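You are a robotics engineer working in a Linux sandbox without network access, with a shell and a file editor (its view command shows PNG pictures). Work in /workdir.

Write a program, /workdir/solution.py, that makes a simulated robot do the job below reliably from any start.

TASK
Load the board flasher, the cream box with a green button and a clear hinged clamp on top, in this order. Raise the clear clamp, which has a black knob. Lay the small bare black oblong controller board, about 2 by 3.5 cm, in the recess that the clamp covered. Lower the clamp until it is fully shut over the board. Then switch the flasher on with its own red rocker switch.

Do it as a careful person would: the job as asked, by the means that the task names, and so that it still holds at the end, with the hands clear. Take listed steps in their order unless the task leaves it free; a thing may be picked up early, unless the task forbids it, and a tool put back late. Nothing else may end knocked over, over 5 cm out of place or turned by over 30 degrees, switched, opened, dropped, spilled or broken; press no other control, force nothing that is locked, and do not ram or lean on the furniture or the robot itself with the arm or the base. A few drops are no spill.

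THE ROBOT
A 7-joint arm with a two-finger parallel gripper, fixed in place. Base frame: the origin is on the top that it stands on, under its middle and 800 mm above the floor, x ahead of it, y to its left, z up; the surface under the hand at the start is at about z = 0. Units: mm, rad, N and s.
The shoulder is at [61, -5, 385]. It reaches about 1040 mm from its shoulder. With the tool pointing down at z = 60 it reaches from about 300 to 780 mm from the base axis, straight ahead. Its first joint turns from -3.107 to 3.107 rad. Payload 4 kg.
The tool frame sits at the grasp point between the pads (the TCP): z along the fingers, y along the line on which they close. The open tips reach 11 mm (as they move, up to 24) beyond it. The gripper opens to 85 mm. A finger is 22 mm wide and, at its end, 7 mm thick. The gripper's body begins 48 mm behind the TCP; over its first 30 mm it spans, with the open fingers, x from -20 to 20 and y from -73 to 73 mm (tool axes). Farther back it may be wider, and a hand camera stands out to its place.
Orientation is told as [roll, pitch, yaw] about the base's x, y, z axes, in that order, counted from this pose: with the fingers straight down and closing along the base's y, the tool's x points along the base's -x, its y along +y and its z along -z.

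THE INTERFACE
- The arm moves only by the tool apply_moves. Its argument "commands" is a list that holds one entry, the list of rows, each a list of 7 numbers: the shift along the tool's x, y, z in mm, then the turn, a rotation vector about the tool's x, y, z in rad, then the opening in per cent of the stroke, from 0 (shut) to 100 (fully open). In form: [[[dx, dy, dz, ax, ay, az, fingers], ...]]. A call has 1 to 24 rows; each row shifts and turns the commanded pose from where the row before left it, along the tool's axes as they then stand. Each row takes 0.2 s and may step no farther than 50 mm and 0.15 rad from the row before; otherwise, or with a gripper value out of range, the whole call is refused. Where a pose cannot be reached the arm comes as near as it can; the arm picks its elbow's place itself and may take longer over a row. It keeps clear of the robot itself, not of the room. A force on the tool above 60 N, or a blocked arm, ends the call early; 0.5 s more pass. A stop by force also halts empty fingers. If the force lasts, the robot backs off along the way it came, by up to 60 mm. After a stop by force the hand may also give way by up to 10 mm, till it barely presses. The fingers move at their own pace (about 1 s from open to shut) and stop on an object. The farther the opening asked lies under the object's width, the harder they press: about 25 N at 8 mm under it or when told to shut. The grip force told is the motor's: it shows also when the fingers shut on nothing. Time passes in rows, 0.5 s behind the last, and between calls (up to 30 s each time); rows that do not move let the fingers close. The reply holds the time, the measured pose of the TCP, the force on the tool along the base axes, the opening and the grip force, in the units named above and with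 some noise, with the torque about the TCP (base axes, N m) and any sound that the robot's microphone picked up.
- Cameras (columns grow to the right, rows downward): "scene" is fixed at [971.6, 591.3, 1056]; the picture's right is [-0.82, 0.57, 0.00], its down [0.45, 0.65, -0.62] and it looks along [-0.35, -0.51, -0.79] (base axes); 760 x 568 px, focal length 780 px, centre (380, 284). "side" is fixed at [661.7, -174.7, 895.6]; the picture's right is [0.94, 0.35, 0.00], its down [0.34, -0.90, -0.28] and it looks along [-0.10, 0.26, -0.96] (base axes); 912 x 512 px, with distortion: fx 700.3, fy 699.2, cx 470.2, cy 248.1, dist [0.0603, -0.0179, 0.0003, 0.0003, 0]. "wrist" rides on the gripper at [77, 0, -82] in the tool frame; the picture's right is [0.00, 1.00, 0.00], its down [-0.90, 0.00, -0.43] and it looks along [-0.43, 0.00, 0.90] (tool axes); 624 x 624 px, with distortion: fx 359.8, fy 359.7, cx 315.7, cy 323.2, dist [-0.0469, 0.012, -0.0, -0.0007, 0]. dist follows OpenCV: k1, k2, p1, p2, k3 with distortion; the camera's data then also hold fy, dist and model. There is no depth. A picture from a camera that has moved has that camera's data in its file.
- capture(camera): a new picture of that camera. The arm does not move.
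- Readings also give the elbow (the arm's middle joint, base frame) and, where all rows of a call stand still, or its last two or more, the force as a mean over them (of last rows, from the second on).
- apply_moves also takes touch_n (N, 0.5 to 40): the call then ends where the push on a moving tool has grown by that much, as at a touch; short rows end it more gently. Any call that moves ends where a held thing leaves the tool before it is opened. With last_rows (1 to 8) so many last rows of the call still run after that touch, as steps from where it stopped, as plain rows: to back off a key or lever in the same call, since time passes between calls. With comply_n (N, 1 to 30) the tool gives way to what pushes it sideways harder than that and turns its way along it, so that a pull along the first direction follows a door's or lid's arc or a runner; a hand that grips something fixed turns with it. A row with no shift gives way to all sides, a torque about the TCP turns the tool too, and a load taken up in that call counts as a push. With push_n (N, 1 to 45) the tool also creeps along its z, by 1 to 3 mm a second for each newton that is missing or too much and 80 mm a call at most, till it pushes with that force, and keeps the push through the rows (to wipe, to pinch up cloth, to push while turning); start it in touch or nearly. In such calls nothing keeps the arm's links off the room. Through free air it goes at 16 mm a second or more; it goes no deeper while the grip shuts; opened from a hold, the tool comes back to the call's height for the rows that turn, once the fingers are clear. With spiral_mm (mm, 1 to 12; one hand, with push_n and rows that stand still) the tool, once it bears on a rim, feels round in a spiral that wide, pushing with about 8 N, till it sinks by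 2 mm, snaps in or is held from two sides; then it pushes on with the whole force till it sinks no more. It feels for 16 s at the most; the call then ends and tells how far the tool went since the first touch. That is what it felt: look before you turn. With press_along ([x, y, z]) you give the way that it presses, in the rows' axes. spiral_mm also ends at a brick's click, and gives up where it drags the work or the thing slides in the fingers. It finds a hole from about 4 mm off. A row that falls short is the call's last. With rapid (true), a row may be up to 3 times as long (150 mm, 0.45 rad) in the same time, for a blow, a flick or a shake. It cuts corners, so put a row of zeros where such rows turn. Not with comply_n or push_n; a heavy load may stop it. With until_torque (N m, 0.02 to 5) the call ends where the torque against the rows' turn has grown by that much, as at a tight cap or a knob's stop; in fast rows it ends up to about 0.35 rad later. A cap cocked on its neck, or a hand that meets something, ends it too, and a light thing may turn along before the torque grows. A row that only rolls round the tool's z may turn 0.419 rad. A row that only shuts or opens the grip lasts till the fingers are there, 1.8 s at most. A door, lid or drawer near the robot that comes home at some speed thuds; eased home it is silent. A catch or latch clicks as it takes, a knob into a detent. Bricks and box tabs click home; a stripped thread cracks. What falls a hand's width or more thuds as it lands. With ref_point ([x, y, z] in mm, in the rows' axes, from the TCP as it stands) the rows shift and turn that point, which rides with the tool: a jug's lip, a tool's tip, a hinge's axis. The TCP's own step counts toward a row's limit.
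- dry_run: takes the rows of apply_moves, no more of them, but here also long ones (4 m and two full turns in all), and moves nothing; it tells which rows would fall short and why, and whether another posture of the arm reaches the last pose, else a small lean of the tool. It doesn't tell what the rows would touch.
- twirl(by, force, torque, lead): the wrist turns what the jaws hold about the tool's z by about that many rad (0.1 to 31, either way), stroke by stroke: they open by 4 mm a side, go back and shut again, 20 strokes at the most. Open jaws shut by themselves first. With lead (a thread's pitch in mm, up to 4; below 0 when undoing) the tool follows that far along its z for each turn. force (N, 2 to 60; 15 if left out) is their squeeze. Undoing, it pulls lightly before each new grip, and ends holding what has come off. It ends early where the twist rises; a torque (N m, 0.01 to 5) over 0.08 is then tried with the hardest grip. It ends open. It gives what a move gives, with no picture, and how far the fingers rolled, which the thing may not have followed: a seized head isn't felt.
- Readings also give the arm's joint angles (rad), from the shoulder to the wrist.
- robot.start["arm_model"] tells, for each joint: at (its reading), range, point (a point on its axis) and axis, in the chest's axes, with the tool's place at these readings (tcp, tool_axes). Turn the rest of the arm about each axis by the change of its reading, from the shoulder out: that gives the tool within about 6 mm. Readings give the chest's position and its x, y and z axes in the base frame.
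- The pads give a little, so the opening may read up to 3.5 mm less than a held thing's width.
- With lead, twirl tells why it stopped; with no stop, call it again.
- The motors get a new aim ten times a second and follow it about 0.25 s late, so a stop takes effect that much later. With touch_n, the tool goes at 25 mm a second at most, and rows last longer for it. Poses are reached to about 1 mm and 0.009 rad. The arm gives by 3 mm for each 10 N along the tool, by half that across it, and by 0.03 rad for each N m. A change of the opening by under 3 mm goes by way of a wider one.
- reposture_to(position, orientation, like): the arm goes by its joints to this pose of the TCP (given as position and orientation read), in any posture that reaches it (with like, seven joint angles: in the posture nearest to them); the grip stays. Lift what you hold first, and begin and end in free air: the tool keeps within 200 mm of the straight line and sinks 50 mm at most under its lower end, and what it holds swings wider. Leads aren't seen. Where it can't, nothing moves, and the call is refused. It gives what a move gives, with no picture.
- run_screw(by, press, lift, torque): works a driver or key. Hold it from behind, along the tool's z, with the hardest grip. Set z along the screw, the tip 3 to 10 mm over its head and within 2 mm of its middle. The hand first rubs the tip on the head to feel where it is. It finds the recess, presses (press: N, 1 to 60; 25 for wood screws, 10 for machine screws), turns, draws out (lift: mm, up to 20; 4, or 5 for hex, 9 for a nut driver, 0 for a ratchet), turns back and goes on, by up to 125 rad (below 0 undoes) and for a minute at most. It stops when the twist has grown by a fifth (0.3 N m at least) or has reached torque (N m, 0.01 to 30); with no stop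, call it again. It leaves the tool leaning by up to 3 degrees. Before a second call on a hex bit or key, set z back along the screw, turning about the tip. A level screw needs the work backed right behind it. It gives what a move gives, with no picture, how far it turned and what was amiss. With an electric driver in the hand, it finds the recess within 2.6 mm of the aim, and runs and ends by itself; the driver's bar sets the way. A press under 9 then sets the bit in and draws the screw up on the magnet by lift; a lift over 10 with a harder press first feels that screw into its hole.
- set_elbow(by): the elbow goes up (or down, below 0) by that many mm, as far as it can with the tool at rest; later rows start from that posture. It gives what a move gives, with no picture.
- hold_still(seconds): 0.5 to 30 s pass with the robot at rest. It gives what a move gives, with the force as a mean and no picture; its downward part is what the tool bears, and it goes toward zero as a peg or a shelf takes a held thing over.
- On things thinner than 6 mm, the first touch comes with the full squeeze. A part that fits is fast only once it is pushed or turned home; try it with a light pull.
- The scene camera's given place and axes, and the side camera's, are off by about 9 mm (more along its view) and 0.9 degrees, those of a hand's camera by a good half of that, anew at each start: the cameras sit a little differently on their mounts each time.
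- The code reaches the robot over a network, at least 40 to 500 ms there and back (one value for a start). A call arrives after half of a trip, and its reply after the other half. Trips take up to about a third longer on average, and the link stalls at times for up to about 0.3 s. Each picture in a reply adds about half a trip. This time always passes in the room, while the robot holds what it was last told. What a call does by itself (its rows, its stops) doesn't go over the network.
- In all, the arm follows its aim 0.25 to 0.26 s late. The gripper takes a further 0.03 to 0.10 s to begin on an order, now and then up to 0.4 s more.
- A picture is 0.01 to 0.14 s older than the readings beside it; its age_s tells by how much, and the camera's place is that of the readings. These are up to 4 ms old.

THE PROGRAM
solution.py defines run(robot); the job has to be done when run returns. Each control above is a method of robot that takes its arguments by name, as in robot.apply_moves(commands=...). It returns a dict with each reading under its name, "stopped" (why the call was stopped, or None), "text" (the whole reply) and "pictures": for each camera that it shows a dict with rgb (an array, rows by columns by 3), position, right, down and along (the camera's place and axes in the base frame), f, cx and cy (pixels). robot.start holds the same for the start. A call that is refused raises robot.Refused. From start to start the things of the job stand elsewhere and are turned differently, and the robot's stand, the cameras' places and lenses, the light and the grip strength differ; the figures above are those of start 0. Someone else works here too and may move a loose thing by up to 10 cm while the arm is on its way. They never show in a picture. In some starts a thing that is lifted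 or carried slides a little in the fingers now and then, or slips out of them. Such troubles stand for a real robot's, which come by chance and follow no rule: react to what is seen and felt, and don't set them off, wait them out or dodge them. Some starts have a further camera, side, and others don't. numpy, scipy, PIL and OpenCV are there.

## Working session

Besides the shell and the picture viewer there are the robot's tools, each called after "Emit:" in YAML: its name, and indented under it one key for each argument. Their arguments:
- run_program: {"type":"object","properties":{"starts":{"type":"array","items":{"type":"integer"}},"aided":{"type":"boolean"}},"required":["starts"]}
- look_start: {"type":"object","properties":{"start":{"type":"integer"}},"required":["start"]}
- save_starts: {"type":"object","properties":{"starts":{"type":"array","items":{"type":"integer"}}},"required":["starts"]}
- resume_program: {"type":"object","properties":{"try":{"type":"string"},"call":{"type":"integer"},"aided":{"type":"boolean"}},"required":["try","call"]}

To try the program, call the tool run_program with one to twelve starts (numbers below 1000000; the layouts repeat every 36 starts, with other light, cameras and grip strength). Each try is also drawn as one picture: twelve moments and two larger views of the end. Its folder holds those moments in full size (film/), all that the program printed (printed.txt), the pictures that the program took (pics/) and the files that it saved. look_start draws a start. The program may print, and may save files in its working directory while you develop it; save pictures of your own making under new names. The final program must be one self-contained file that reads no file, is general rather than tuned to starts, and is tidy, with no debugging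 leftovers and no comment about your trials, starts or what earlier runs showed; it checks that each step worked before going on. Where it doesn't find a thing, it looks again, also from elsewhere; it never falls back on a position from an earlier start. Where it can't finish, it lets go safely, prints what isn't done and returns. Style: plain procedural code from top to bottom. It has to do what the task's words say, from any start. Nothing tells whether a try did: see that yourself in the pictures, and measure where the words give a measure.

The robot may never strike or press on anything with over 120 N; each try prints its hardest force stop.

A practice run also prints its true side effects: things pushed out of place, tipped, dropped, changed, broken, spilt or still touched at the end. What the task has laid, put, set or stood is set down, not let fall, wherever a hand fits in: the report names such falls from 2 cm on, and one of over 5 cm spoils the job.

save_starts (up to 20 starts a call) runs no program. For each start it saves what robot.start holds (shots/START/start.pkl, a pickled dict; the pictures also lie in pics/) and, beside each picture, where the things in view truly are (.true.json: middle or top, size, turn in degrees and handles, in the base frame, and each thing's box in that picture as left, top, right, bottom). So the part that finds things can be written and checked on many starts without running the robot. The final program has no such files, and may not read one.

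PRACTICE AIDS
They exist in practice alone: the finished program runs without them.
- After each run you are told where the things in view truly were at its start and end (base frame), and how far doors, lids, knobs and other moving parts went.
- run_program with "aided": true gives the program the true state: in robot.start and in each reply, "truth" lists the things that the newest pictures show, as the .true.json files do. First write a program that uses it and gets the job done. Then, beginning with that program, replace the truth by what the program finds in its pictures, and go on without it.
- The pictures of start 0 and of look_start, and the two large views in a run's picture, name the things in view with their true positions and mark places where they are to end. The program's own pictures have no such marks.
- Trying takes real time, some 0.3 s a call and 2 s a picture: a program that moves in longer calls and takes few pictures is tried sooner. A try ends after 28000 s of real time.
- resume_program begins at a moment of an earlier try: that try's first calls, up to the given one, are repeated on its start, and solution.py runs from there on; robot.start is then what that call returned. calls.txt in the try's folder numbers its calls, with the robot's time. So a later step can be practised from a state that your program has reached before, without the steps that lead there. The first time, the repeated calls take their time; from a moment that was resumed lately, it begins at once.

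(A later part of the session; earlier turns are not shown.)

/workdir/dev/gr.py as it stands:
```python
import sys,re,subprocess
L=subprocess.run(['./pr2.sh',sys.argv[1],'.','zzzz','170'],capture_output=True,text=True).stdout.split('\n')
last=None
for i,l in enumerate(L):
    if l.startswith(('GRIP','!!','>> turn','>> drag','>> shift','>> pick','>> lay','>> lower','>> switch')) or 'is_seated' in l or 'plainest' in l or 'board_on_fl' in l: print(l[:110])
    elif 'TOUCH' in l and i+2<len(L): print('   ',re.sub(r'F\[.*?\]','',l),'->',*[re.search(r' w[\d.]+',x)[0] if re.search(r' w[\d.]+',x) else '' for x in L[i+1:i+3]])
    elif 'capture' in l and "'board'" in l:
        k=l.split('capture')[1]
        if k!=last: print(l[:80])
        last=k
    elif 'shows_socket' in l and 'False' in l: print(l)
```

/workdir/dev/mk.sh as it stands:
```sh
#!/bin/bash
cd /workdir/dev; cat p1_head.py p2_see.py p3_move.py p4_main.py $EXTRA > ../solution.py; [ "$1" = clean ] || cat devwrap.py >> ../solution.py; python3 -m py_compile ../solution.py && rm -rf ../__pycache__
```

```bash
cd /workdir/dev; cat p2_see.py
```

```text
# ---------------------------------------------------------------- seeing the flasher

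def spot_flasher(view):
    """Rough pose of the cream top around a green button as (score, pose); the score is 0 if none shows."""
    red, green, blue = np.moveaxis(cv2.GaussianBlur(view["rgb"], (0, 0), 0.8).astype(float), 2, 0)
    greenish = (green > 1.22 * red + 5) & (green > 1.08 * blue + 5)
    count, _, stats, middles = cv2.connectedComponentsWithStats(greenish.astype(np.uint8))
    points = grid(np.arange(-56, 97, 8), np.arange(-86, 77, 8), TOP_Z).reshape(-1, 3)
    outside = np.max(np.abs(points[:, :2] - CASE_MIDDLE[:2]) - [60, 65], axis=1)
    under_clamp = (np.abs(points[:, 0]) < 26) & (np.abs(points[:, 1] - 5) < 50)
    on_top = (outside < -2) & ~under_clamp & (np.linalg.norm(points - BUTTON, axis=1) > 15)
    ring = np.array([17 * turn(a * EZ) @ EX for a in np.arange(0, 6.28, 0.4)]) - [0, 0, 5]
    best = 0.0, None
    for blob in range(1, count):
        button = on_level(view, middles[blob], BUTTON[2])[0]
        area = stats[blob, cv2.CC_STAT_AREA] * pixel_size(view, button) ** 2
        cream = np.median(sample(view["white"], project(view, button + ring)))
        if not 90 < area < 1100 or cream < 1.25 * np.median(view["white"]):
            continue
        for yaw in np.radians(np.arange(0, 360, 3)):
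            pose = button - turn(yaw * EZ) @ BUTTON, turn(yaw * EZ)
            pixels = project(view, to_base(pose, points))
            seen = in_picture(view, pixels)
            if np.mean(seen[on_top]) < 0.4 or not np.any(seen & (outside > 2)):
                continue
            bright = np.clip((sample(view["white"], pixels) / cream - 0.6) / 0.25, 0, 1)
            score = bright[seen & on_top].mean() - bright[seen & (outside > 2)].mean()
            if score > best[0]:
                best = score, pose
    return best


def walls(x0, x1, y0, y1, top, foot, inset, darker, facing=1):
    """Points along the four walls of an upright block (or, with facing -1, of a hollow).

    A row holds x, y, the way the wall faces (x, y), the heights of its top and its foot, and
    +1 or -1 as the picture gets darker or brighter that way. A foot of nan gives no contrast.
    """
    rows = []
    for x in np.arange(x0 + inset, x1 - inset + 0.1, (x1 - x0 - 2 * inset) / 11):
        rows += [(x, y0, 0, -facing), (x, y1, 0, facing)]
    for y in np.arange(y0 + inset, y1 - inset + 0.1, (y1 - y0 - 2 * inset) / 11):
        rows += [(x0, y, -facing, 0), (x1, y, facing, 0)]
    return np.array([row + (top, foot, darker) for row in rows])


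def case_walls():
    case = walls(-39.1, 79.05, -68.85, 59.15, TOP_Z - 0.7, np.nan, 8, 1)
    case[case[:, 3] == -1, 5] = TOP_Z - 1.5
    return np.vstack([case, walls(45.4, 64.9, -28.7, -11.1, BUTTON[2] - 0.5, TOP_Z, 3, -1)])


def nest_walls():
    frame = walls(-17.45, 17.45, -24.95, 25.0, RIM_Z, TOP_Z, 2, -1)
    frame[(frame[:, 3] == 1) & (np.abs(frame[:, 0]) < 9.5), 1] += 0.5
    return np.vstack([frame, walls(-9.5, 9.5, -17.1, 17.7, RIM_Z, TOP_Z, 2, -1, facing=-1)])


def find_edges(view, pose, model, reach):
    """Look across each wall's outline for the step in whiteness; gives model points, pixels and directions."""
    facing = np.c_[model[:, 2:4], np.zeros(len(model))]
    points = model[:, [0, 1, 4]]
    shows = np.sum((to_local(pose, camera_pose(view)[0]) - points) * facing, axis=1) > 0
    points[shows, 2] = model[shows, 5]
    usable = np.isfinite(points[:, 2])
    points, facing, darker = points[usable], facing[usable], model[usable, 6]
    pixels = project(view, to_base(pose, points))
    along = project(view, to_base(pose, points + np.cross(EZ, facing))) - pixels
    along /= np.linalg.norm(along, axis=1, keepdims=True)
    across = along[:, ::-1] * [1, -1]
    across *= np.sign(np.sum(across * (project(view, to_base(pose, points + facing)) - pixels), axis=1))[:, None]
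    span = reach / pixel_size(view, pose[0] + TOP_Z * EZ) + 1.5
    steps = np.arange(-span, span, 0.1)
    line = pixels[:, None] + across[:, None] * steps[:, None]
    profile = np.mean([sample(view["white"], line + along[:, None] * k) for k in (-1.5, -0.5, 0.5, 1.5)], axis=0)
    slope = -darker[:, None] * gaussian_filter(profile, (0, 6), order=(0, 1), mode="nearest") * 10
    peak = slope.argmax(axis=1)
    shown = in_picture(view, pixels) & ~behind_fingers(view, to_base(pose, points))
    good = shown & (slope.max(axis=1) > 8) & (peak > 5) & (peak < len(steps) - 6)
    return points[good], (pixels + across * steps[peak, None])[good], across[good], max(24, shown.sum())


def fit_flasher(views, pose, model, reaches):
    """Refine the flasher's pose on its edges. Gives the pose and the share of the edges that agree."""
    height_weight = 0.3 if len(views) > 2 else 100.0

    def posed(x):
        return x[:3], turn(x[3] * EZ)

    def misses(x):
        gaps = [np.sum((project(view, to_base(posed(x), points)) - pixels) * across, axis=1)
                for view, (points, pixels, across, _) in zip(views, edges)]
        return np.concatenate(gaps + [(x[:3] - pose[0]) * [0.02, 0.02, height_weight]])

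    x = np.r_[pose[0], heading(pose[1][:, 0])]
    for reach in reaches:
        edges = [find_edges(view, posed(x), model, reach) for view in views]
        x = least_squares(misses, x, loss="cauchy", f_scale=0.4 * reach, x_scale=[1, 1, 1, 0.02]).x
    return posed(x), np.sum(np.abs(misses(x)[:-3]) < 1.2) / sum(edge[3] for edge in edges)


def clamp_angle(views, flasher):
    """The clamp's angle: where on its arc the knob shows as a dark disc in all views."""
    angles = np.radians(np.arange(-3, 109, 0.5))
    knobs = to_base(flasher, [knob_point(angle) for angle in angles])
    circle = np.array([[np.cos(a), np.sin(a), 0] for a in np.arange(0, 6.28, 0.26)])
    scores = np.zeros(len(angles))
    for view in views:
        shade = np.log(view["grey"] + 15)
        rim = circle @ camera_pose(view)[1].T
        inner, outer = (np.mean([sample(shade, project(view, knobs[:, None] + r * rim)) for r in radii], axis=(0, 2))
                        for radii in ((2, 4, 5, 6), (7.5, 8.5, 9.5)))
        scores += (outer - inner) / len(views)
    return angles[scores.argmax()], scores.max()


def display_is_lit(view, flasher):
    """The display on the front shows green letters once the flasher is on."""
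    points = DISPLAY + grid(np.arange(-26, 26, 0.4), np.arange(-9, 9, 0.4), 0)[..., [0, 2, 1]]
    pixels = project(view, to_base(flasher, points))
    red, green, blue = (sample(layer.astype(float), pixels) for layer in np.moveaxis(view["rgb"], 2, 0))
    return np.mean((green > 1.15 * red + 12) & (green > 1.05 * blue + 5)) > 0.05


# ---------------------------------------------------------------- seeing the board

@functools.cache
def board_layers(blur):
    """Maps of the white print and of the gold pads on the board's face, at ten cells a mm."""
    x, y = np.meshgrid(np.arange(-14, 14.01, 0.1), np.arange(-22, 22.01, 0.1))
    white = np.zeros(x.shape)
    for half_width, y0, y1, shade in ((3.0, 1.3, 6.3, 1.0), (2.9, -6.5, 0.8, 0.8),
                                      (5.0, -9.3, -6.7, 0.85), (4.25, -11.9, -9.3, 0.8)):
        white[(np.abs(x) < half_width) & (y > y0) & (y <= y1)] = shade
    white[np.hypot(x, y - 3.8) < 1.1] = 0
    gold = np.zeros(x.shape)
    pads = [(side * 3, row) for side in (-1, 1) for row in range(12)] + [(column, 0) for column in range(-2, 3)]
    for column, row in pads:
        distance = np.hypot(x - 2.54 * column, y + 14.9 - 2.54 * row)
        gold[distance < 0.95] = np.where(distance[distance < 0.95] < 0.45, 0.3, 1)
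    return gaussian_filter(white, 10 * blur), gaussian_filter(gold, 10 * blur)


def board_print(points, blur):
    """How much white print and how much gold pad the board's face shows at these points."""
    return [sample(layer, 10 * (points[..., :2] + [14, 22])) for layer in board_layers(round(blur, 1))]


def off_socket(points):
    """The USB socket is left out: it stands above the face and its shine changes."""
    return (np.abs(points[..., 0]) > 6.0) | (points[..., 1] < 7.0)


def spot_boards(view, z, middle, radius, count):
    """The most board-like places on a level near a point, best first, as (score, pose)."""
    size = pixel_size(view, np.r_[middle[:2], z])
    step = np.clip(size, 0.8, 1.2)
    offsets = np.arange(-radius, radius, step)
    places = grid(middle[0] + offsets, middle[1] + offsets, z)
    pixels = project(view, places).astype(np.float32)
    shade = np.sqrt(view["rgb"].max(axis=2).astype(np.float32))
    shade = cv2.GaussianBlur(shade, (0, 0), 0.5 * step / size)
    flat = cv2.remap(shade, pixels[..., 0], pixels[..., 1], cv2.INTER_LINEAR, borderMode=cv2.BORDER_REPLICATE)
    half = int(21.6 / step)
    patch = grid(np.arange(-half, half + 1) * step, np.arange(-half, half + 1) * step, 0)
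    yaws = np.radians(np.arange(0, 360, 7.5))
    local = np.array([patch @ turn(yaw * EZ) for yaw in yaws])
    white, gold = board_print(local, 0.8)
    outside = np.max(np.abs(local[..., :2]) - [BOARD_WIDTH / 2, BOARD_LENGTH / 2], axis=-1)
    looks = (np.sqrt(white + 0.35 * gold + 0.6 * np.clip(outside / 1.6 + 0.5, 0, 1) + 0.05)).astype(np.float32)
    masks = ((outside < 2) & off_socket(local)).astype(np.float32)
    scores = np.array([cv2.matchTemplate(flat, look, cv2.TM_CCOEFF_NORMED, mask=mask)
                       for look, mask in zip(looks, masks)])
    scores[~np.isfinite(scores) | (scores > 1)] = 0
    best = scores.max(axis=0) * in_picture(view, pixels)[half:-half, half:-half]
    found = []
    for _ in range(count):
        row, column = np.unravel_index(best.argmax(), best.shape)
        yaw = yaws[scores[:, row, column].argmax()]
        found.append((best[row, column], (places[row + half, column + half], turn(yaw * EZ))))
        cv2.circle(best, (int(column), int(row)), half, 0, -1)
    return found


def fit_board(views, pose, slack):
    """Refine the board's pose on its print and pads. Gives the pose and how alike they look (0 to 1).

    The slack tells how far (mm) its height and how far (rad) its tilt may be off the given pose.
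    """
    def posed(x):
        return compose(pose, (x[:3], turn(x[3:])))

    def prepared(blur):
        spacing = max(0.4, blur)
        face = grid(np.arange(-8.4, 8.5, spacing), np.arange(-16, 14.5, spacing), 0).reshape(-1, 3)
        layers = []
        for view in views:
            points = face[off_socket(face) & ~behind_fingers(view, to_base(pose, face))]
            size = pixel_size(view, pose[0])
            white, gold = board_print(points, np.hypot(blur, 0.75 * size))
            lights = np.exp(-((points[:, 1:2] - [-16, -8, 0, 8]) / 8) ** 2)
            basis = np.linalg.qr(np.c_[white[:, None] * lights, gold[:, None] * lights[:, ::3], lights])[0]
            layers.append((view, points, gaussian_filter(view["grey"], blur / size), basis))
        return layers

    def unexplained(x, layers):
        parts = []
        for view, points, image, basis in layers:
            seen = sample(image, project(view, to_base(posed(x), points)))
            seen = (seen - seen.mean() + 1e-3) / (seen.std() + 1e-3)
            parts.append(seen - basis @ (basis.T @ seen))
        return np.concatenate(parts)

    def misses(x, layers):
        return np.r_[unexplained(x, layers), x[2] / slack[0], x[3:5] / slack[1]]

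    coarse, fine = prepared(0.7), prepared(0.0)
    guesses = [np.array([x, y, 0, 0, 0, yaw]) for x in np.arange(-2, 2.1) for y in np.arange(-4, 4.1)
               for yaw in (-0.06, 0, 0.06)]
    best = min(guesses, key=lambda x: np.sum(unexplained(x, coarse) ** 2))
    for layers in (coarse, fine):
        best += least_squares(lambda x: misses(best + x, layers), np.zeros(6), max_nfev=20,
                              x_scale=[1, 1, 1, 0.05, 0.05, 0.05]).x
    return posed(best), 1 - np.mean(unexplained(best, fine) ** 2)


def shows_socket(view, board):
    """Face up, the board shows its grey socket; face down it is black there."""
    def shade(xs, ys, z):
        return np.median(sample(view["grey"], project(view, to_base(board, grid(xs, ys, z)))))

    socket = shade(np.arange(-3, 3.1, 0.5), np.arange(11, 16.1, 0.5), 3)
    black = shade([-5.5, -5, -4.5, 4.5, 5, 5.5], np.arange(-5, 1, 0.5), 0)
    white = shade(np.arange(-3, 3.1, 0.5), np.arange(-11, -7, 0.5), 0)
    return socket - black > 0.12 * (white - black)


def by_plainness(view, spots, board):
    """The spots, starting with the one that has the fewest strong edges round it; the board's own do not count."""
    shade = np.log(view["rgb"].astype(float) + 20)
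    edges = sum(gaussian_filter(shade, (2, 2, 0), order=order) ** 2 for order in ((1, 0, 0), (0, 1, 0))).sum(axis=2)
    square = grid(np.arange(-36, 37, 2), np.arange(-36, 37, 2), 0).reshape(-1, 3)
    disc = square[np.linalg.norm(square, axis=1) < 37]

    def roughness(spot):
        points = spot + disc
        points = points[np.any(np.abs(to_local(board, points)[:, :2]) > [15, 23], axis=1)]
        pixels = project(view, points)
        unseen = behind_fingers(view, points) | ~in_picture(view, pixels)
        return np.mean(np.where(unseen, 0.1, sample(edges, pixels)) ** 2)

    return sorted(spots, key=roughness)
```

```bash
cd /workdir/dev; cat p3_move.py
```

```text
# ---------------------------------------------------------------- moving

def begin(robot):
    model = robot.start["arm_model"]
    joints = np.array(model["point"], float)
    state.update(robot=robot, reply=robot.start, mount=np.zeros(6), camera_shift=np.zeros(3), opening=STROKE,
                 flasher=None, clamp=0.0, board=None, home=None, picked_at=None, tried=[])
    state["command"] = tool_pose()
    state["shoulder"] = np.array(robot.start["chest position"]) + joints[1]
    state["wrist_to_tcp"] = np.linalg.norm(joints[5] - model["tcp"])
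    state["span"] = np.linalg.norm(joints[3] - joints[1]) + np.linalg.norm(joints[5] - joints[3]) - 9


def tool_pose():
    reply = state["reply"]
    return np.array(reply["position"], float), Rotation.from_euler("xyz", reply["orientation"]).as_matrix() @ DOWN


def grip_width():
    return state["reply"]["grip_width"]


def shifted(pose, shift):
    return pose[0] + shift, pose[1]


def placed(point, axes, tool_point):
    """The tool pose with these axes that brings a point of the tool to the given one."""
    return point - axes @ tool_point, axes


def in_reach(pose):
    return np.linalg.norm(pose[0] - state["wrist_to_tcp"] * pose[1][:, 2] - state["shoulder"]) < state["span"]


def azimuth(point):
    return heading(point - state["shoulder"])


def move(poses, opening=None, step=40.0, rest=1, **options):
    """Go through these tool poses in straight lines. Gives why the move was stopped, or None."""
    if opening is not None:
        state["opening"] = opening
    fingers = float(np.clip(100 * state["opening"] / STROKE, 0, 100))
    position, axes = state["command"]
    rows = []
    for goal, goal_axes in poses:
        spin = turn_vector(axes.T @ goal_axes)
        count = int(max(1, np.ceil(np.linalg.norm(goal - position) / step), np.ceil(np.linalg.norm(spin) / 0.13)))
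        for _ in range(count):
            rows.append([*map(float, (goal - position) @ axes / count), *map(float, spin / count), fingers])
            axes = axes @ turn(spin / count)
        position = goal
    rows += [[0.0] * 6 + [fingers]] * rest
    for first in range(0, len(rows), 24):
        state["reply"] = state["robot"].apply_moves(commands=[rows[first:first + 24]], **options)
        stopped = state["reply"]["stopped"] or ("out of reach" in state["reply"]["text"] and "the arm fell short")
        if stopped:
            state["command"] = tool_pose()
            return stopped
    state["command"] = position, axes
    return None


def glide(poses, opening=None, step=40.0, **options):
    """A move that is expected to meet nothing."""
    stopped = move(poses, opening, step, **options)
    if stopped:
        raise Setback(stopped)


def sneak(pose):
    """A slow move among things, which ends at once if it meets one."""
    glide([pose], step=8.0, rest=2, touch_n=8)


def feel(shift, newtons):
    """Creep along this shift until the tool is pushed back. Tells whether it was."""
    return bool(move([shifted(state["command"], shift)], step=1.5, rest=0, touch_n=newtons))


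def rise(height):
    glide([shifted(state["command"], height * EZ)], step=20.0)


def set_fingers(opening):
    move([], opening, rest=3)


def leaning(yaw, lean):
    """Tool axes for a yaw (0: camera towards -x) and a lean given as a level rotation vector."""
    return turn(lean) @ turn(yaw * EZ) @ DOWN


def yaw_and_lean(axes):
    pivot = np.cross(-EZ, axes[:, 2])
    lean = pivot * np.arcsin(np.linalg.norm(pivot)) / max(np.linalg.norm(pivot), 1e-9)
    return heading((turn(-lean) @ axes @ DOWN)[:, 0]), lean


def outward_lean(point, angle):
    return angle * turn(azimuth(point) * EZ) @ -EY


def hand_pose(frame, point, tool_point, pitch, roll):
    """The tool pose that brings a point of the tool to a point of the frame.

    The fingers close along the frame's X, with the camera on its -Y side. Pitch leans the hand to +Y, roll to +X.
    """
    axes = frame[1] @ turn(roll * EY) @ turn(-pitch * EX) @ leaning(np.pi / 2, np.zeros(3))
    return placed(to_base(frame, point), axes, tool_point)


def choose_lean(plan, pitches, wanted, roll_weight=3.0, rolls=np.arange(-0.6, 0.61, 0.02)):
    """The (pitch, roll) nearest the wanted pitch for which the planned pose is in reach."""
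    for pitch, roll in sorted(itertools.product(pitches, rolls),
                              key=lambda lean: np.hypot(lean[0] - wanted, roll_weight * lean[1])):
        if in_reach(plan(pitch, roll)):
            return pitch, roll
    raise Setback("the place is out of reach")


def clear_of_flasher(pose, opening):
    """Whether the hand and its camera keep off the case, the green button and the raised clamp in this pose."""
    spread = np.linspace(-1, 1, 5)
    sections = [(11, opening / 2 + 9, TIP), (12, opening / 2 + 18, -10), (20, opening / 2 + 32, -48), (38, 42, -100)]
    hand = [grid(x * spread, y * spread, z) for x, y, z in sections]
    hand.append(CAMERA_IN_TOOL + grid(24 * spread, 26 * spread, 10))
    x, y, z = to_local(state["flasher"], to_base(pose, np.reshape(hand, (-1, 3)))).T
    return not any(np.any((x0 < x) & (x < x1) & (y0 < y) & (y < y1) & (z < top)) for x0, x1, y0, y1, top in KEEP_OFF)


def route(start, goal, low):
    """The corners of the way between two points. A low way to or from the recess keeps round the raised clamp."""
    if low:
        near, far = sorted(to_local(state["flasher"], [start, goal])[:, :2], key=np.linalg.norm)
        if np.linalg.norm(near) < 60 < np.linalg.norm(far) and far[1] > 0:
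            return np.array([start, to_base(state["flasher"], [np.sign(far[0]) * 110, -10, 0]), goal])
    return np.array([start, goal])


def least_height(point, low):
    """How high the hand has to cross at that point: over everything, or just over the bench and the flasher's case."""
    if low:
        return np.interp(np.linalg.norm(to_local(state["flasher"], point)[:2] - CASE_MIDDLE[:2]), [140, 200], [100, 62])
    return CLEAR_Z


def crossing(goal, low):
    """Poses from above the hand to above the goal, turning the way the wrist allows and leaning as the reach needs."""
    start, start_axes = state["command"]
    (start_yaw, start_lean), (goal_yaw, goal_lean) = yaw_and_lean(start_axes), yaw_and_lean(goal[1])
    joints = state["reply"]["joint angles"]
    wound = joints[6] + joints[4] * np.cos(joints[5])
    start_twist = wound + wrap(start_yaw - np.pi - azimuth(start) - wound)
    goal_twist = wrap(goal_yaw - np.pi - azimuth(goal[0]))
    corners = route(start, goal[0], low)
    along = np.r_[0, np.cumsum(np.linalg.norm(np.diff(corners[:, :2], axis=0), axis=1) + 1e-6)]
    count = int(max(1, np.ceil(abs(goal_twist - start_twist) / 0.115), np.ceil(along[-1] / 35)))
    poses = []
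    for share in np.linspace(0, 1, count + 1):
        position = np.array([np.interp(share * along[-1], along, values) for values in corners.T])
        position[2] = max(position[2], least_height(position, low))
        yaw = np.pi + azimuth(position) + start_twist + share * (goal_twist - start_twist)
        lean = start_lean + share * (goal_lean - start_lean)
        for extra in np.arange(0, 0.6, 0.02):
            pose = position, leaning(yaw, lean + outward_lean(position, extra))
            if in_reach(pose):
                break
        poses.append(pose)
    return poses


def travel(goal, opening=None, low=False):
    """Rise, cross to above the goal and go down to it. The low way is taken only if it keeps off the flasher."""
    low = low and all(clear_of_flasher(pose, 40) for pose in crossing(goal, low))
    glide(crossing(goal, low) + [goal], opening, rest=2)
    line_up(TIP * EZ, 1.1)


def line_up(point, tolerance):
    """The arm settles a little off each aim, so aim anew until this point of the tool is where it was sent."""
    goal = state["command"]
    for attempt in range(30):
        now = tool_pose()
        miss = to_base(now, point) - to_base(goal, point)
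        spin = turn_vector(now[1] @ goal[1].T)
        across = abs(miss @ goal[1][:, 1]) + abs(spin[2]) * BOARD_LENGTH / 2
        if max(across, 0.5 * np.linalg.norm(miss)) < tolerance + 0.01 * attempt:
            return
        state["command"] = placed(to_base(goal, point) + 0.65 * miss, turn(0.5 * spin) @ goal[1], point)
        glide([goal], rest=2)


def straighten_arm():
    """Bring the arm to its plain posture, high over the bench, with the elbow up and the wrist unwound."""
    rise(max(0.0, 280 - state["command"][0][2]))
    bearing = float(azimuth(state["command"][0]))
    place = state["shoulder"] * [1, 1, 0] + turn(bearing * EZ) @ [500, 0, 300]
    state["reply"] = state["robot"].reposture_to(position=place.tolist(), orientation=[0, 0, wrap(bearing + np.pi)],
                                                 like=[bearing, 0.5, 0, 1.6, 0, 1.0, 0])
    state["command"] = tool_pose()


def capture(camera="wrist"):
    picture = state["robot"].capture(camera=camera)["pictures"][camera]
    return make_view(picture, tool_pose() if camera == "wrist" else None, grip_width())


def look_at(target, distance, twist=0.0, lean=CAMERA_TILT):
    """A wrist picture of the target. At twist 0 the camera rides on the side away from the robot."""
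    sight = np.array([-np.sin(CAMERA_TILT), 0, np.cos(CAMERA_TILT)])
    for angle in np.arange(lean, 1.0, 0.02):
        axes = leaning(np.pi + azimuth(target) + twist, outward_lean(target, angle))
        pose = placed(target, axes, CAMERA_IN_TOOL + distance * sight)
        if in_reach(pose):
            break
    travel(pose, None if state["picked_at"] else STROKE)
    return capture()
```

```bash
cd /workdir/dev; cat p4_main.py
```

```text
# ---------------------------------------------------------------- finding things

def bench_views():
    """Pictures of the bench, each with the place it is of: by the fixed cameras, then by the wrist's from all over."""
    cameras = [camera for camera in state["robot"].start["pictures"] if camera != "wrist"]
    views = [capture(camera) for camera in cameras]
    middle = on_level(views[0], views[0]["centre"], 0)[0] if state["flasher"] is None else state["flasher"][0]
    spots = [state["shoulder"] * [1, 1, 0] + reach * turn((azimuth(middle) + bearing) * EZ) @ EX
             for reach, bearing in ((480, 0), (480, 0.5), (720, 0.35), (720, 0), (720, -0.35), (480, -0.5))]
    for view in views:
        yield view, spots[0], 400
    for spot in spots:
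        yield look_at(spot, 340, 0, 0.3), spot, 240


def locate_flasher(views, guess):
    """The flasher's exact pose in these wrist views, or None if they don't show it well."""
    for score, pose in itertools.chain([(1.0, guess)], map(spot_flasher, views)):
        if score > 0.4:
            pose, share = fit_flasher(views, (np.r_[pose[0][:2], guess[0][2]], pose[1]), case_walls(), (6, 3, 1.5))
            if share > 0.55:
                return pose
    return None


def locate_recess(views):
    """Sharpen the flasher's pose on the frame round the recess."""
    pose, share = fit_flasher(views, state["flasher"], nest_walls(), (1.5, 1))
    if share > 0.3:
        state["flasher"] = pose


def inspect_flasher(guess, stances):
    """Look at the flasher from several sides and note its pose and the clamp's angle. Tells whether it was there."""
    views = [look_at(to_base(guess, [10, -5, TOP_Z]), *stance) for stance in stances]
    if not state["mount"].any() and not calibrate_mount(views):
        return False
    flasher = locate_flasher(views, guess)
    if flasher is not None:
        state["flasher"], state["clamp"] = flasher, clamp_angle(views, flasher)[0]
    return flasher is not None


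def find_flasher():
    stances = [(270, 1.2, 0.15), (300, 0, 0.44), (270, -1.2, 0.15)]
    if state["flasher"] is not None and inspect_flasher(state["flasher"], stances):
        return
    if not state["mount"].any():
        stances = [(220, 1.3, 0.15), (300, 0, 0.44), (220, 0, 0.75), (190, 0, 0.44), (220, -1.3, 0.15)]
    for view, _, _ in bench_views():
        score, guess = spot_flasher(view)
        if score > 0.4 and inspect_flasher(guess, stances):
            return
    raise Setback("the flasher was not found")


def approach(plan, opening=None, low=False):
    """Go to the planned pose by the flasher, until a picture from there shows the flasher where it was."""
    for attempt in range(3):
        travel(plan(), opening, low and attempt == 0)
        view = capture()
        seen, share = fit_flasher([view], state["flasher"], case_walls(), (5, 2.5, 1.5))
        shift, spin = compose(inverse(state["flasher"]), seen)
        if share > 0.45 and np.linalg.norm(shift) < 2.5 and abs(heading(spin[:, 0])) < 0.04:
            return view
        find_flasher()
    raise Setback("the flasher could not be made out from near")


def board_near(view, point, radius, levels):
    """The board's pose if this wrist view shows it near the point and on one of the levels, else None."""
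    score, pose = max((spot_boards(view, z, point, radius, 1)[0] for z in levels), key=lambda found: found[0])
    if score > 0.6:
        pose, likeness = fit_board([view], pose, (4, 0.2))
        if likeness > 0.65:
            return pose
    return None


def find_board():
    """Look for the board where it last was, then all over the bench.

    Gives its pose, laid level, whether it lies face up, and the wrist view that shows it.
    """
    def places():
        if state["board"] is not None:
            yield state["board"]
        for view, spot, radius in bench_views():
            yield from (pose[0] for score, pose in spot_boards(view, 7.0, spot, radius, 3) if score > 0.66)

    for place in places():
        view = look_at(place, 290, 0, 0.2)
        board = board_near(view, place, 140, (7.0, 27.0, SEAT[2]))
        if board is not None:
            state["board"] = board[0]
            if state["home"] is None:
                state["home"] = board[0]
            return (board[0], turn(heading(board[1][:, 0]) * EZ)), shows_socket(view, board), view
    raise Setback("the board was not found")


# ---------------------------------------------------------------- the clamp

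def knob_path(first, last):
    """Tool poses that carry the pinched knob from one angle of the clamp to another.

    They run a little under the knob's arc where the clamp stands upright, so that the loose flasher stays put.
    """
    def plan(angle, pinch):
        return functools.partial(hand_pose, state["flasher"], knob_point(angle) - 1.2 * np.sin(angle) * EZ, pinch)

    pitches = np.arange(-0.7, 0.5, 0.02)
    roll = max((choose_lean(plan(angle, TIP * EZ), pitches, 0, 2.0)[1] for angle in (first, last)), key=abs)
    open_pitch = choose_lean(plan(max(first, last), TIP * EZ), pitches, 0, rolls=[roll])[0]
    pinch = np.array([np.clip(2.5 - 10 * open_pitch, 2.5, 5.5), 0, TIP - 4.5])
    poses = []
    for angle in np.linspace(first, last, 2 + int(abs(last - first) / 0.085)):
        pitch = choose_lean(plan(angle, pinch), np.arange(-0.7, 0.5, 0.005), 0, rolls=[roll])[0]
        if angle - pitch < 2.12 or not poses:
            poses.append(plan(angle, pinch)(pitch, roll))
    return poses


def swing_clamp(angle):
    """Pinch the knob, lead the clamp along its arc to that angle, let go and look at the result."""
    approach(lambda: shifted(knob_path(state["clamp"], angle)[0], 30 * EZ), 30)
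    path = knob_path(state["clamp"], angle)
    sneak(path[0])
    set_fingers(0)
    if abs(grip_width() - 2 * KNOB_RADIUS) < 3.5:
        stopped = move(path[1:])
        if angle == 0 and not stopped:
            feel(-4 * EZ, 4)
    set_fingers(28)
    rise(35)
    find_flasher()


def clamp_is_up():
    """The more the hand has to lean to the hinge over the recess, the farther the clamp must be open."""
    return state["clamp"] > np.clip(1.52 + 0.8 * seat_pitch(), 1.3, 1.7)


def raise_clamp(attempt):
    find_flasher()
    if not clamp_is_up():
        swing_clamp(CLAMP_OPEN)
    if not clamp_is_up():
        raise Setback("the clamp is not up")


def lower_clamp(attempt):
    """Shut the clamp. If it keeps standing off, the board is in its way and is laid anew."""
    if attempt % 3 == 2:
        raise_clamp(0)
        seat_board(0)
    elif attempt:
        find_flasher()
    swing_clamp(0)
    if state["clamp"] > np.radians(0.7):
        raise Setback("the clamp is not shut")


# ---------------------------------------------------------------- the board

def low_corner(pitch):
    """The middle of the fingertips' lowest edge, in the tool frame."""
    return np.array([-FINGER_HALF_WIDTH if pitch > 0 else FINGER_HALF_WIDTH, 0, TIP])


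def socket_grip(board, pitch, roll):
    """The tool pose with the fingertips on the board's face, on both sides of its socket."""
    return hand_pose(board, [0, 16.0 if pitch > 0 else 8.5, 0], low_corner(pitch), pitch, roll)


def seat_pitch():
    """How the hand has to lean to the board in order to reach the recess with it."""
    entering = compose(state["flasher"], (SEAT + 5 * EZ, turn(ENTRY_TILT * EX)))
    return choose_lean(functools.partial(socket_grip, entering), PITCHES + ENTRY_TILT, -0.07)[0]


def check_grip(width):
    if abs(grip_width() - width) > 2.5:
        raise Setback("the board is not in the fingers")


def board_in_hand(view, gripped):
    """The held board's pose in the tool frame, starting from how it was gripped."""
    check_grip(SOCKET_WIDTH)
    board, likeness = fit_board([view], compose(view["tool"], gripped), (0.05, 0.015))
    if likeness < 0.5:
        raise Setback("the board sits askew in the fingers")
    return compose(inverse(view["tool"]), board)


def touch_down(pose):
    """Feel down to the surface that the fingertips should meet in about this pose."""
    sneak(shifted(pose, 11 * EZ))
    line_up(TIP * EZ, 0.7)
    if not feel(-20 * EZ, 3):
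        raise Setback("the fingers did not find the board")


def take(pose, width):
    """Shut the fingers on the board in that pose and lift it."""
    touch_down(pose)
    state["picked_at"] = tool_pose()
    set_fingers(0)
    rise(25)
    check_grip(width)
    state["tried"].clear()


def release(gap):
    set_fingers(grip_width() + gap)
    state["picked_at"], state["board"] = None, to_base(tool_pose(), TIP * EZ)
    glide([shifted(state["command"], 8 * EZ), shifted(state["command"], 40 * EZ)], step=16.0)


def set_down(pose):
    """Carry the board to that pose of the tool and let go once it bears on something."""
    travel(shifted(pose, 12 * EZ), low=True)
    feel(-24 * EZ, 3)
    release(10)


def pick_board(board, lean):
    """Take the board by its socket. Gives its pose in the tool frame."""
    travel(shifted(socket_grip(board, *lean), 35 * EZ), SOCKET_WIDTH + 5)
    believed, board = board, board_near(capture(), board[0], 50, [board[0][2]])
    if board is None or np.linalg.norm(board[0] - believed[0]) > 12:
        raise Setback("the board is no longer where it was")
    take(socket_grip(board, *lean), SOCKET_WIDTH)
    lying = compose(inverse(state["picked_at"]), board)
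    gap = to_local(lying, low_corner(lean[0]))[2] - 0.45
    gripped = (lying[0] + gap * lying[1][:, 2]) * [1, 0, 1], lying[1]
    board_in_hand(capture(), gripped)
    return gripped


def entry_pose(held, gap):
    """The tool pose that holds the board that far over the rim, its free end low and a little short of its place.

    Also gives how far the hand can go down from there with the fingers off the rim and the board off the floor.
    """
    signs = np.array(list(itertools.product((-1, 1), (-1, 1), (1,))))
    tips = signs * [FINGER_HALF_WIDTH, SOCKET_WIDTH / 2 + FINGER_THICKNESS + 2, TIP]
    corners = to_base(held, signs * [BOARD_WIDTH / 2, BOARD_LENGTH / 2, -BOARD_THICKNESS])

    def plan(pitch, roll):
        axes = hand_pose((np.zeros(3), np.eye(3)), np.zeros(3), np.zeros(3), pitch, roll)[1]
        axes = turn((np.pi / 2 - heading(axes @ held[1][:, 1])) * EZ) @ axes
        depth = -((np.vstack([tips, corners]) - held[0]) @ axes.T)[:, 2].min()
        return compose(state["flasher"], placed(np.array([0, 1.2, RIM_Z + gap + depth]), axes, held[0]))

    level_pitch = np.arctan2(held[1][0, 2], -held[1][2, 2])
    pose = plan(*choose_lean(plan, np.arange(-0.7, 0.34, 0.01), level_pitch - ENTRY_TILT))
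    lowest_tip, lowest_corner = (to_local(state["flasher"], to_base(pose, part))[:, 2].min() for part in (tips, corners))
    return pose, min(lowest_tip - RIM_Z - 1.0, lowest_corner - TOP_Z - 0.3)


def lay_board(gripped):
    """Carry the board to the recess, dip its free end in, slide it home and let go."""
    view = approach(lambda: entry_pose(gripped, 25)[0], low=True)
    locate_recess([view])
    sneak(entry_pose(board_in_hand(view, gripped), 6)[0])
    view = capture()
    locate_recess([view])
    held = board_in_hand(view, gripped)
    pose, depth = entry_pose(held, 1.0)
    sneak(pose)
    line_up(held[0], 0.2)
    feel((pose[0][2] - depth - tool_pose()[0][2]) * EZ, 3)
    move([shifted(state["command"], -2.2 * state["flasher"][1][:, 1])], step=0.8)
    release(5)


def board_on_flasher():
    """The board's pose in the flasher's frame, from two views over the recess."""
    position, axes = state["command"]
    sideways = state["flasher"][1][:, 0]
    views = [capture()]
    glide([(position + 60 * np.sign(sideways @ (state["shoulder"] - position)) * sideways, axes)])
    views.append(capture())
    glide([(position, axes)])
    locate_recess(views)
    board = board_near(views[0], to_base(state["flasher"], SEAT), 45, [SEAT[2] + 1])
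    if board is None:
        raise Setback("the board is not at the recess")
    return compose(inverse(state["flasher"]), fit_board(views, board, (4, 0.4))[0])


def is_seated(board):
    """A board with its socket, an end or a side on the rim is tilted; one that lies across the rim is high."""
    (x, y, z), (side_tilt, end_tilt, _) = board[0], board[1][:, 2]
    return (np.hypot(x, y) < 1.5 and z < SEAT[2] + 2 and board[1][1, 1] > 0.99
            and abs(side_tilt) < 0.07 and -0.022 < end_tilt < 0.04)


def half_turned(frame):
    return frame[0], frame[1] @ turn(np.pi * EZ)


def end_grip(board, width):
    """A tool pose for taking the board across its socket end, with the hand either way round; None if none fits."""
    poses = (hand_pose(frame, y * EY, low_corner(pitch), pitch, 0)
             for pitch in np.arange(0.15, 0.5, 0.04) for frame, y in ((board, 16), (half_turned(board), -8.5)))
    return next((pose for pose in poses if in_reach(pose) and clear_of_flasher(pose, width + 7)), None)


def drag_board(board, view, choice):
    """Press on the board with the shut fingertips and draw it to where it has more room."""
    strokes = []
    for spot in by_plainness(view, [board[0] + 30 * turn(k * np.pi / 4 * EZ) @ EX for k in range(8)], board):
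        stroke = spot - board[0]
        frame = board[0], turn((heading(stroke) - np.pi / 2) * EZ)
        poses = (hand_pose(side, sign * y * EY, low_corner(sign * pitch), sign * pitch, roll)
                 for roll in (0, 0.25, -0.25) for y, pitch in ((4, 0.35), (9, 0.3), (14, 0.15))
                 for side, sign in ((frame, 1), (half_turned(frame), -1)))
        strokes += [(pose, stroke) for pose in poses
                    if all(in_reach(end) and clear_of_flasher(end, 0) for end in (pose, shifted(pose, stroke)))][:1]
    if not strokes:
        raise Setback("the board lies where the fingers cannot get at it")
    pose, stroke = strokes[choice % len(strokes)]
    travel(shifted(pose, 30 * EZ), 0)
    touch_down(pose)
    glide([shifted(state["command"], -2 * EZ)])
    move([shifted(state["command"], stroke)], step=4.0, touch_n=10)
    rise(25)


def clear_spot(board):
    """A frame on a bare patch between the flasher and where the board first lay; its Y points to the robot."""
    middle = to_base(state["flasher"], CASE_MIDDLE)
    bearing = heading(state["home"] - middle)
    spots = [middle + turn((bearing + aside) * EZ) @ [distance, 0, 0]
             for distance in range(155, 250, 10) for aside in np.arange(-0.42, 0.43, 0.06)]
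    spot = by_plainness(look_at(np.mean(spots, axis=0), 320, 0, 0.2), spots, board)[0]
    return spot, turn((azimuth(spot) + np.pi / 2) * EZ)


def shift_board(board, grip, width, yaw):
    """Move the board to a bare patch and turn it; at a yaw of 0 its socket points to the robot."""
    spot = compose(clear_spot(board), (np.zeros(3), turn(yaw * EZ)))
    travel(shifted(grip, 30 * EZ), width + 7)
    take(grip, width)
    set_down(compose(spot, compose(inverse(board), grip)))


def turn_over():
    """Take the board with a slanting hand, roll the hand half round and stand the board so that it tips on its back."""
    straighten_arm()
    board = find_board()[0]
    grip = hand_pose(board, 11 * EY, low_corner(1.0), 1.0, 0)
    if not clear_of_flasher(grip, BOARD_WIDTH + 7):
        raise Setback("there is no room to turn the board over")
    travel(shifted(grip, 30 * EZ), BOARD_WIDTH + 7, low=True)
    take(grip, BOARD_WIDTH)
    set_down(hand_pose(half_turned(board), [0, 10, 26], low_corner(1.0), -0.72, 0))


def seat_board(attempt):
    """Lay the board in the recess, having taken it at the lean that the hand will need there.

    A board that lies face down or hemmed in, or that the fingers have missed twice, is first put right.
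    """
    board, face_up, view = find_board()
    misses = sum(np.linalg.norm(place - board[0]) < 8 for place in state["tried"])
    state["tried"].append(board[0])
    at_recess = np.linalg.norm(to_local(state["flasher"], board[0]) - SEAT) < 15
    stuck = misses % 3 == 2 and not at_recess
    lean = choose_lean(functools.partial(socket_grip, board), PITCHES + ENTRY_TILT, seat_pitch())
    if face_up and not stuck and clear_of_flasher(socket_grip(board, *lean), SOCKET_WIDTH + 5):
        lay_board(pick_board(board, lean))
        if not is_seated(board_on_flasher()):
            raise Setback("the board does not lie flat in the recess")
        return
    width = SOCKET_WIDTH if face_up else BOARD_WIDTH
    grip = end_grip(board, width)
    if stuck or grip is None:
        drag_board(board, view, misses // 3)
    elif face_up:
        shift_board(board, grip, width, np.pi if lean[0] < 0 else np.pi / 2)
    else:
        shift_board(board, grip, width, 0)
        turn_over()
    raise Setback("the board had to be put right first")


# ---------------------------------------------------------------- the rocker

def switch_on(attempt):
    """Press the rocker's upper half in with the edge of the shut fingertips, until the display lights."""
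    def plan(pitch, roll):
        spot = ROCKER_TOP + [0, -7, max(0.0, 20 * pitch - 4)]
        return hand_pose(state["flasher"], spot, np.array([-FINGER_HALF_WIDTH, 0, TIP]), pitch, roll)

    def ready():
        return plan(*choose_lean(plan, PITCHES, -0.1, 0.8))

    if attempt:
        find_flasher()
    view = approach(lambda: shifted(ready(), 60 * EZ), STROKE)
    if not display_is_lit(view, state["flasher"]):
        set_fingers(0)
        glide([shifted(ready(), 25 * EZ)], step=20.0)
        sneak(ready())
        feel((12.5 + attempt) * state["flasher"][1][:, 1], 8)
        glide([ready(), shifted(ready(), 60 * EZ)], step=20.0)
        set_fingers(STROKE)
        if not display_is_lit(capture(), state["flasher"]):
            raise Setback("the display is dark")


# ---------------------------------------------------------------- the job

def let_go():
    """Put the board back if it is held, open the fingers and lift the hand clear."""
    if state["picked_at"] and grip_width() > 5:
        with contextlib.suppress(Setback):
            set_down(state["picked_at"])
    if state["picked_at"]:
        state["picked_at"], state["board"] = None, np.r_[tool_pose()[0][:2], 7.0]
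    set_fingers(max(state["opening"], grip_width() + 5))
    move([shifted(state["command"], max(0.0, CLEAR_Z - state["command"][0][2]) * EZ)], step=20.0)
    joints = state["reply"]["joint angles"]
    if abs(joints[4]) > 1.3 or joints[5] < 0.2:
        with contextlib.suppress(Setback, state["robot"].Refused):
            straighten_arm()


def persist(step):
    """Try a step until it has worked, starting anew with an empty hand after each setback."""
    for attempt in range(15):
        try:
            step(attempt)
            return True
        except (Setback, state["robot"].Refused) as setback:
            print("Setback:", setback)
            let_go()
    return False


def run(robot):
    begin(robot)
    steps = [("raising the clamp", raise_clamp), ("laying the board in the recess", seat_board),
             ("shutting the clamp", lower_clamp), ("switching the flasher on", switch_on)]
    for index, (_, step) in enumerate(steps):
        if not persist(step):
            print("Not done:", ", ".join(name for name, _ in steps[index:]))
            return
    let_go()
    print("The board is clamped in the flasher and the flasher is on.")
```

```bash
cd /workdir/dev; ./mk.sh; cat devwrap.py; cat sm.sh; cat gs.sh; tail -5 ../solution.py
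```

```text
import pickle as _pk, time as _tm
np.set_printoptions(precision=2,suppress=True,linewidth=160)
def show(po): return 'None' if po is None else f"{np.round(po[0],2)} rpy {np.round(Rotation.from_matrix(po[1]).as_euler('xyz',degrees=True),1)}"
_out=open('log.txt','w')
def _p(*a): print(*a,file=_out,flush=True)
_snap={}
class _Spy:
    def __init__(s,r): s.r=r;s.start=r.start;s.Refused=r.Refused;s.n=0;s.log=[]
    def __getattr__(s,k):
        def f(**a):
            r=getattr(s.r,k)(**a);s.n+=1
            s.log.append((s.n,k,a,{x:y for x,y in r.items() if x!='pictures'}));_snap[s.n]={x:y for x,y in state.items() if x not in('robot','reply')}
            if 'position' in r:
                extra=[l for l in r['text'].split('\n') if l.split(':')[0] not in ('t','position','orientation','contact_force','grip_width','gripper_force','joint angles','elbow','chest position','chest axes','ft_torque','mean force','mean torque',"joints allow a turn about the tool's z of") and l!=r['stopped']]
                _p(f"   #{s.n} t{r['t']} {r['position']} {r['orientation']} F{r.get('mean force',r['contact_force'])} w{r['grip_width']} q{np.round(r['joint angles'],2)}",r['stopped'] or '',*extra)
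            elif 'truth' in r:
                _p(f'   #{s.n} {k}',*[(t['name'].split()[-1],*[t[x] for x in ('now','top','yaw','tilt') if x in t],*([t['centre'],t['foot_top_z']] if t['name']=='controller board' else [])) for t in r['truth'] if t['name'] in('flasher clamp','controller board','flasher switch','flasher nest')])
            else: _p(f'   #{s.n} {k}',r['text'][:300].replace('\n',' | '))
            return r
        return f
def _fmt(x):
    if isinstance(x,tuple) and len(x)==2 and getattr(x[1],'shape',0)==(3,3): return show(x)
    if isinstance(x,(tuple,list)): return '('+' '.join(map(_fmt,x))+')'
    if isinstance(x,(float,np.floating)): return f'{x:.3f}'
    return str(x)
def _wrap(name,enter=False):
    f=globals().get(name)
    if f is None: return
    def g(*a,**k):
        if enter: _p('>>',name)
        try: r=f(*a,**k)
        except Setback as e:
            _p('!!',name,e);raise
        if not enter and r is not None: _p(' =',name,_fmt(r))
        if name=='line_up' and a[1]<0.5: _p(' = lined up',show(compose(inverse(state['command']),tool_pose())))
        return r
    globals()[name]=g
for _n in 'spot_flasher fit_flasher clamp_angle spot_boards fit_board calibrate_mount seat_pitch board_in_hand board_on_flasher is_seated line_up display_is_lit shows_socket'.split(): _wrap(_n)
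for _n in 'find_flasher find_board swing_clamp pick_board lay_board switch_on let_go raise_clamp lower_clamp shift_board drag_board turn_over seat_board'.split(): _wrap(_n,True)
_run=run
def run(robot):
    spy=_Spy(robot)
    try:_run(spy)
    finally:
        _p('mount',state.get('mount'),'cpu',_tm.process_time());_pk.dump((spy.log,state.get('mount')),open('log.pkl','wb'));_pk.dump(_snap,open('snap.pkl','wb'))
#!/bin/bash
# summary of runs: sm.sh 013
for d in /workdir/runs/$1_*; do echo "== $(basename $d)"; grep -h "^!! \(raise\|seat\|lower\|switch\)\|board_on_flasher\|is_seated\|display_is\|left the tool;.*measured one$" $d/log.txt | grep -v "^!! \(lay\|pick\)" | sed 's/ q\[[^]]*\]//; s/; the commanded.*//; s/  */ /g' | cut -c1-150; grep -h "capture.*'board'" $d/log.txt | tail -1 | sed 's/  */ /g'; done
for d in /workdir/runs/$1_*; do echo "== $(basename $d)"; python3 gr.py $(basename $d) | grep -v "^!! \(shift\|pick\|lay\|find\|turn\|drag\)\|shows_so\|TOUCH\|put right\|low ok True\|>> lay" | sed "s/  */ /g; s/capture ('board',//; s/, \[[-0-9., ]*\])//; s/\.0\b//g" | cut -c1-90 | tr '\n' ';' | sed 's/GRIP/\nGRIP/g'; echo; done
def run(robot):
    spy=_Spy(robot)
    try:_run(spy)
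    finally:
        _p('mount',state.get('mount'),'cpu',_tm.process_time());_pk.dump((spy.log,state.get('mount')),open('log.pkl','wb'));_pk.dump(_snap,open('snap.pkl','wb'))
```

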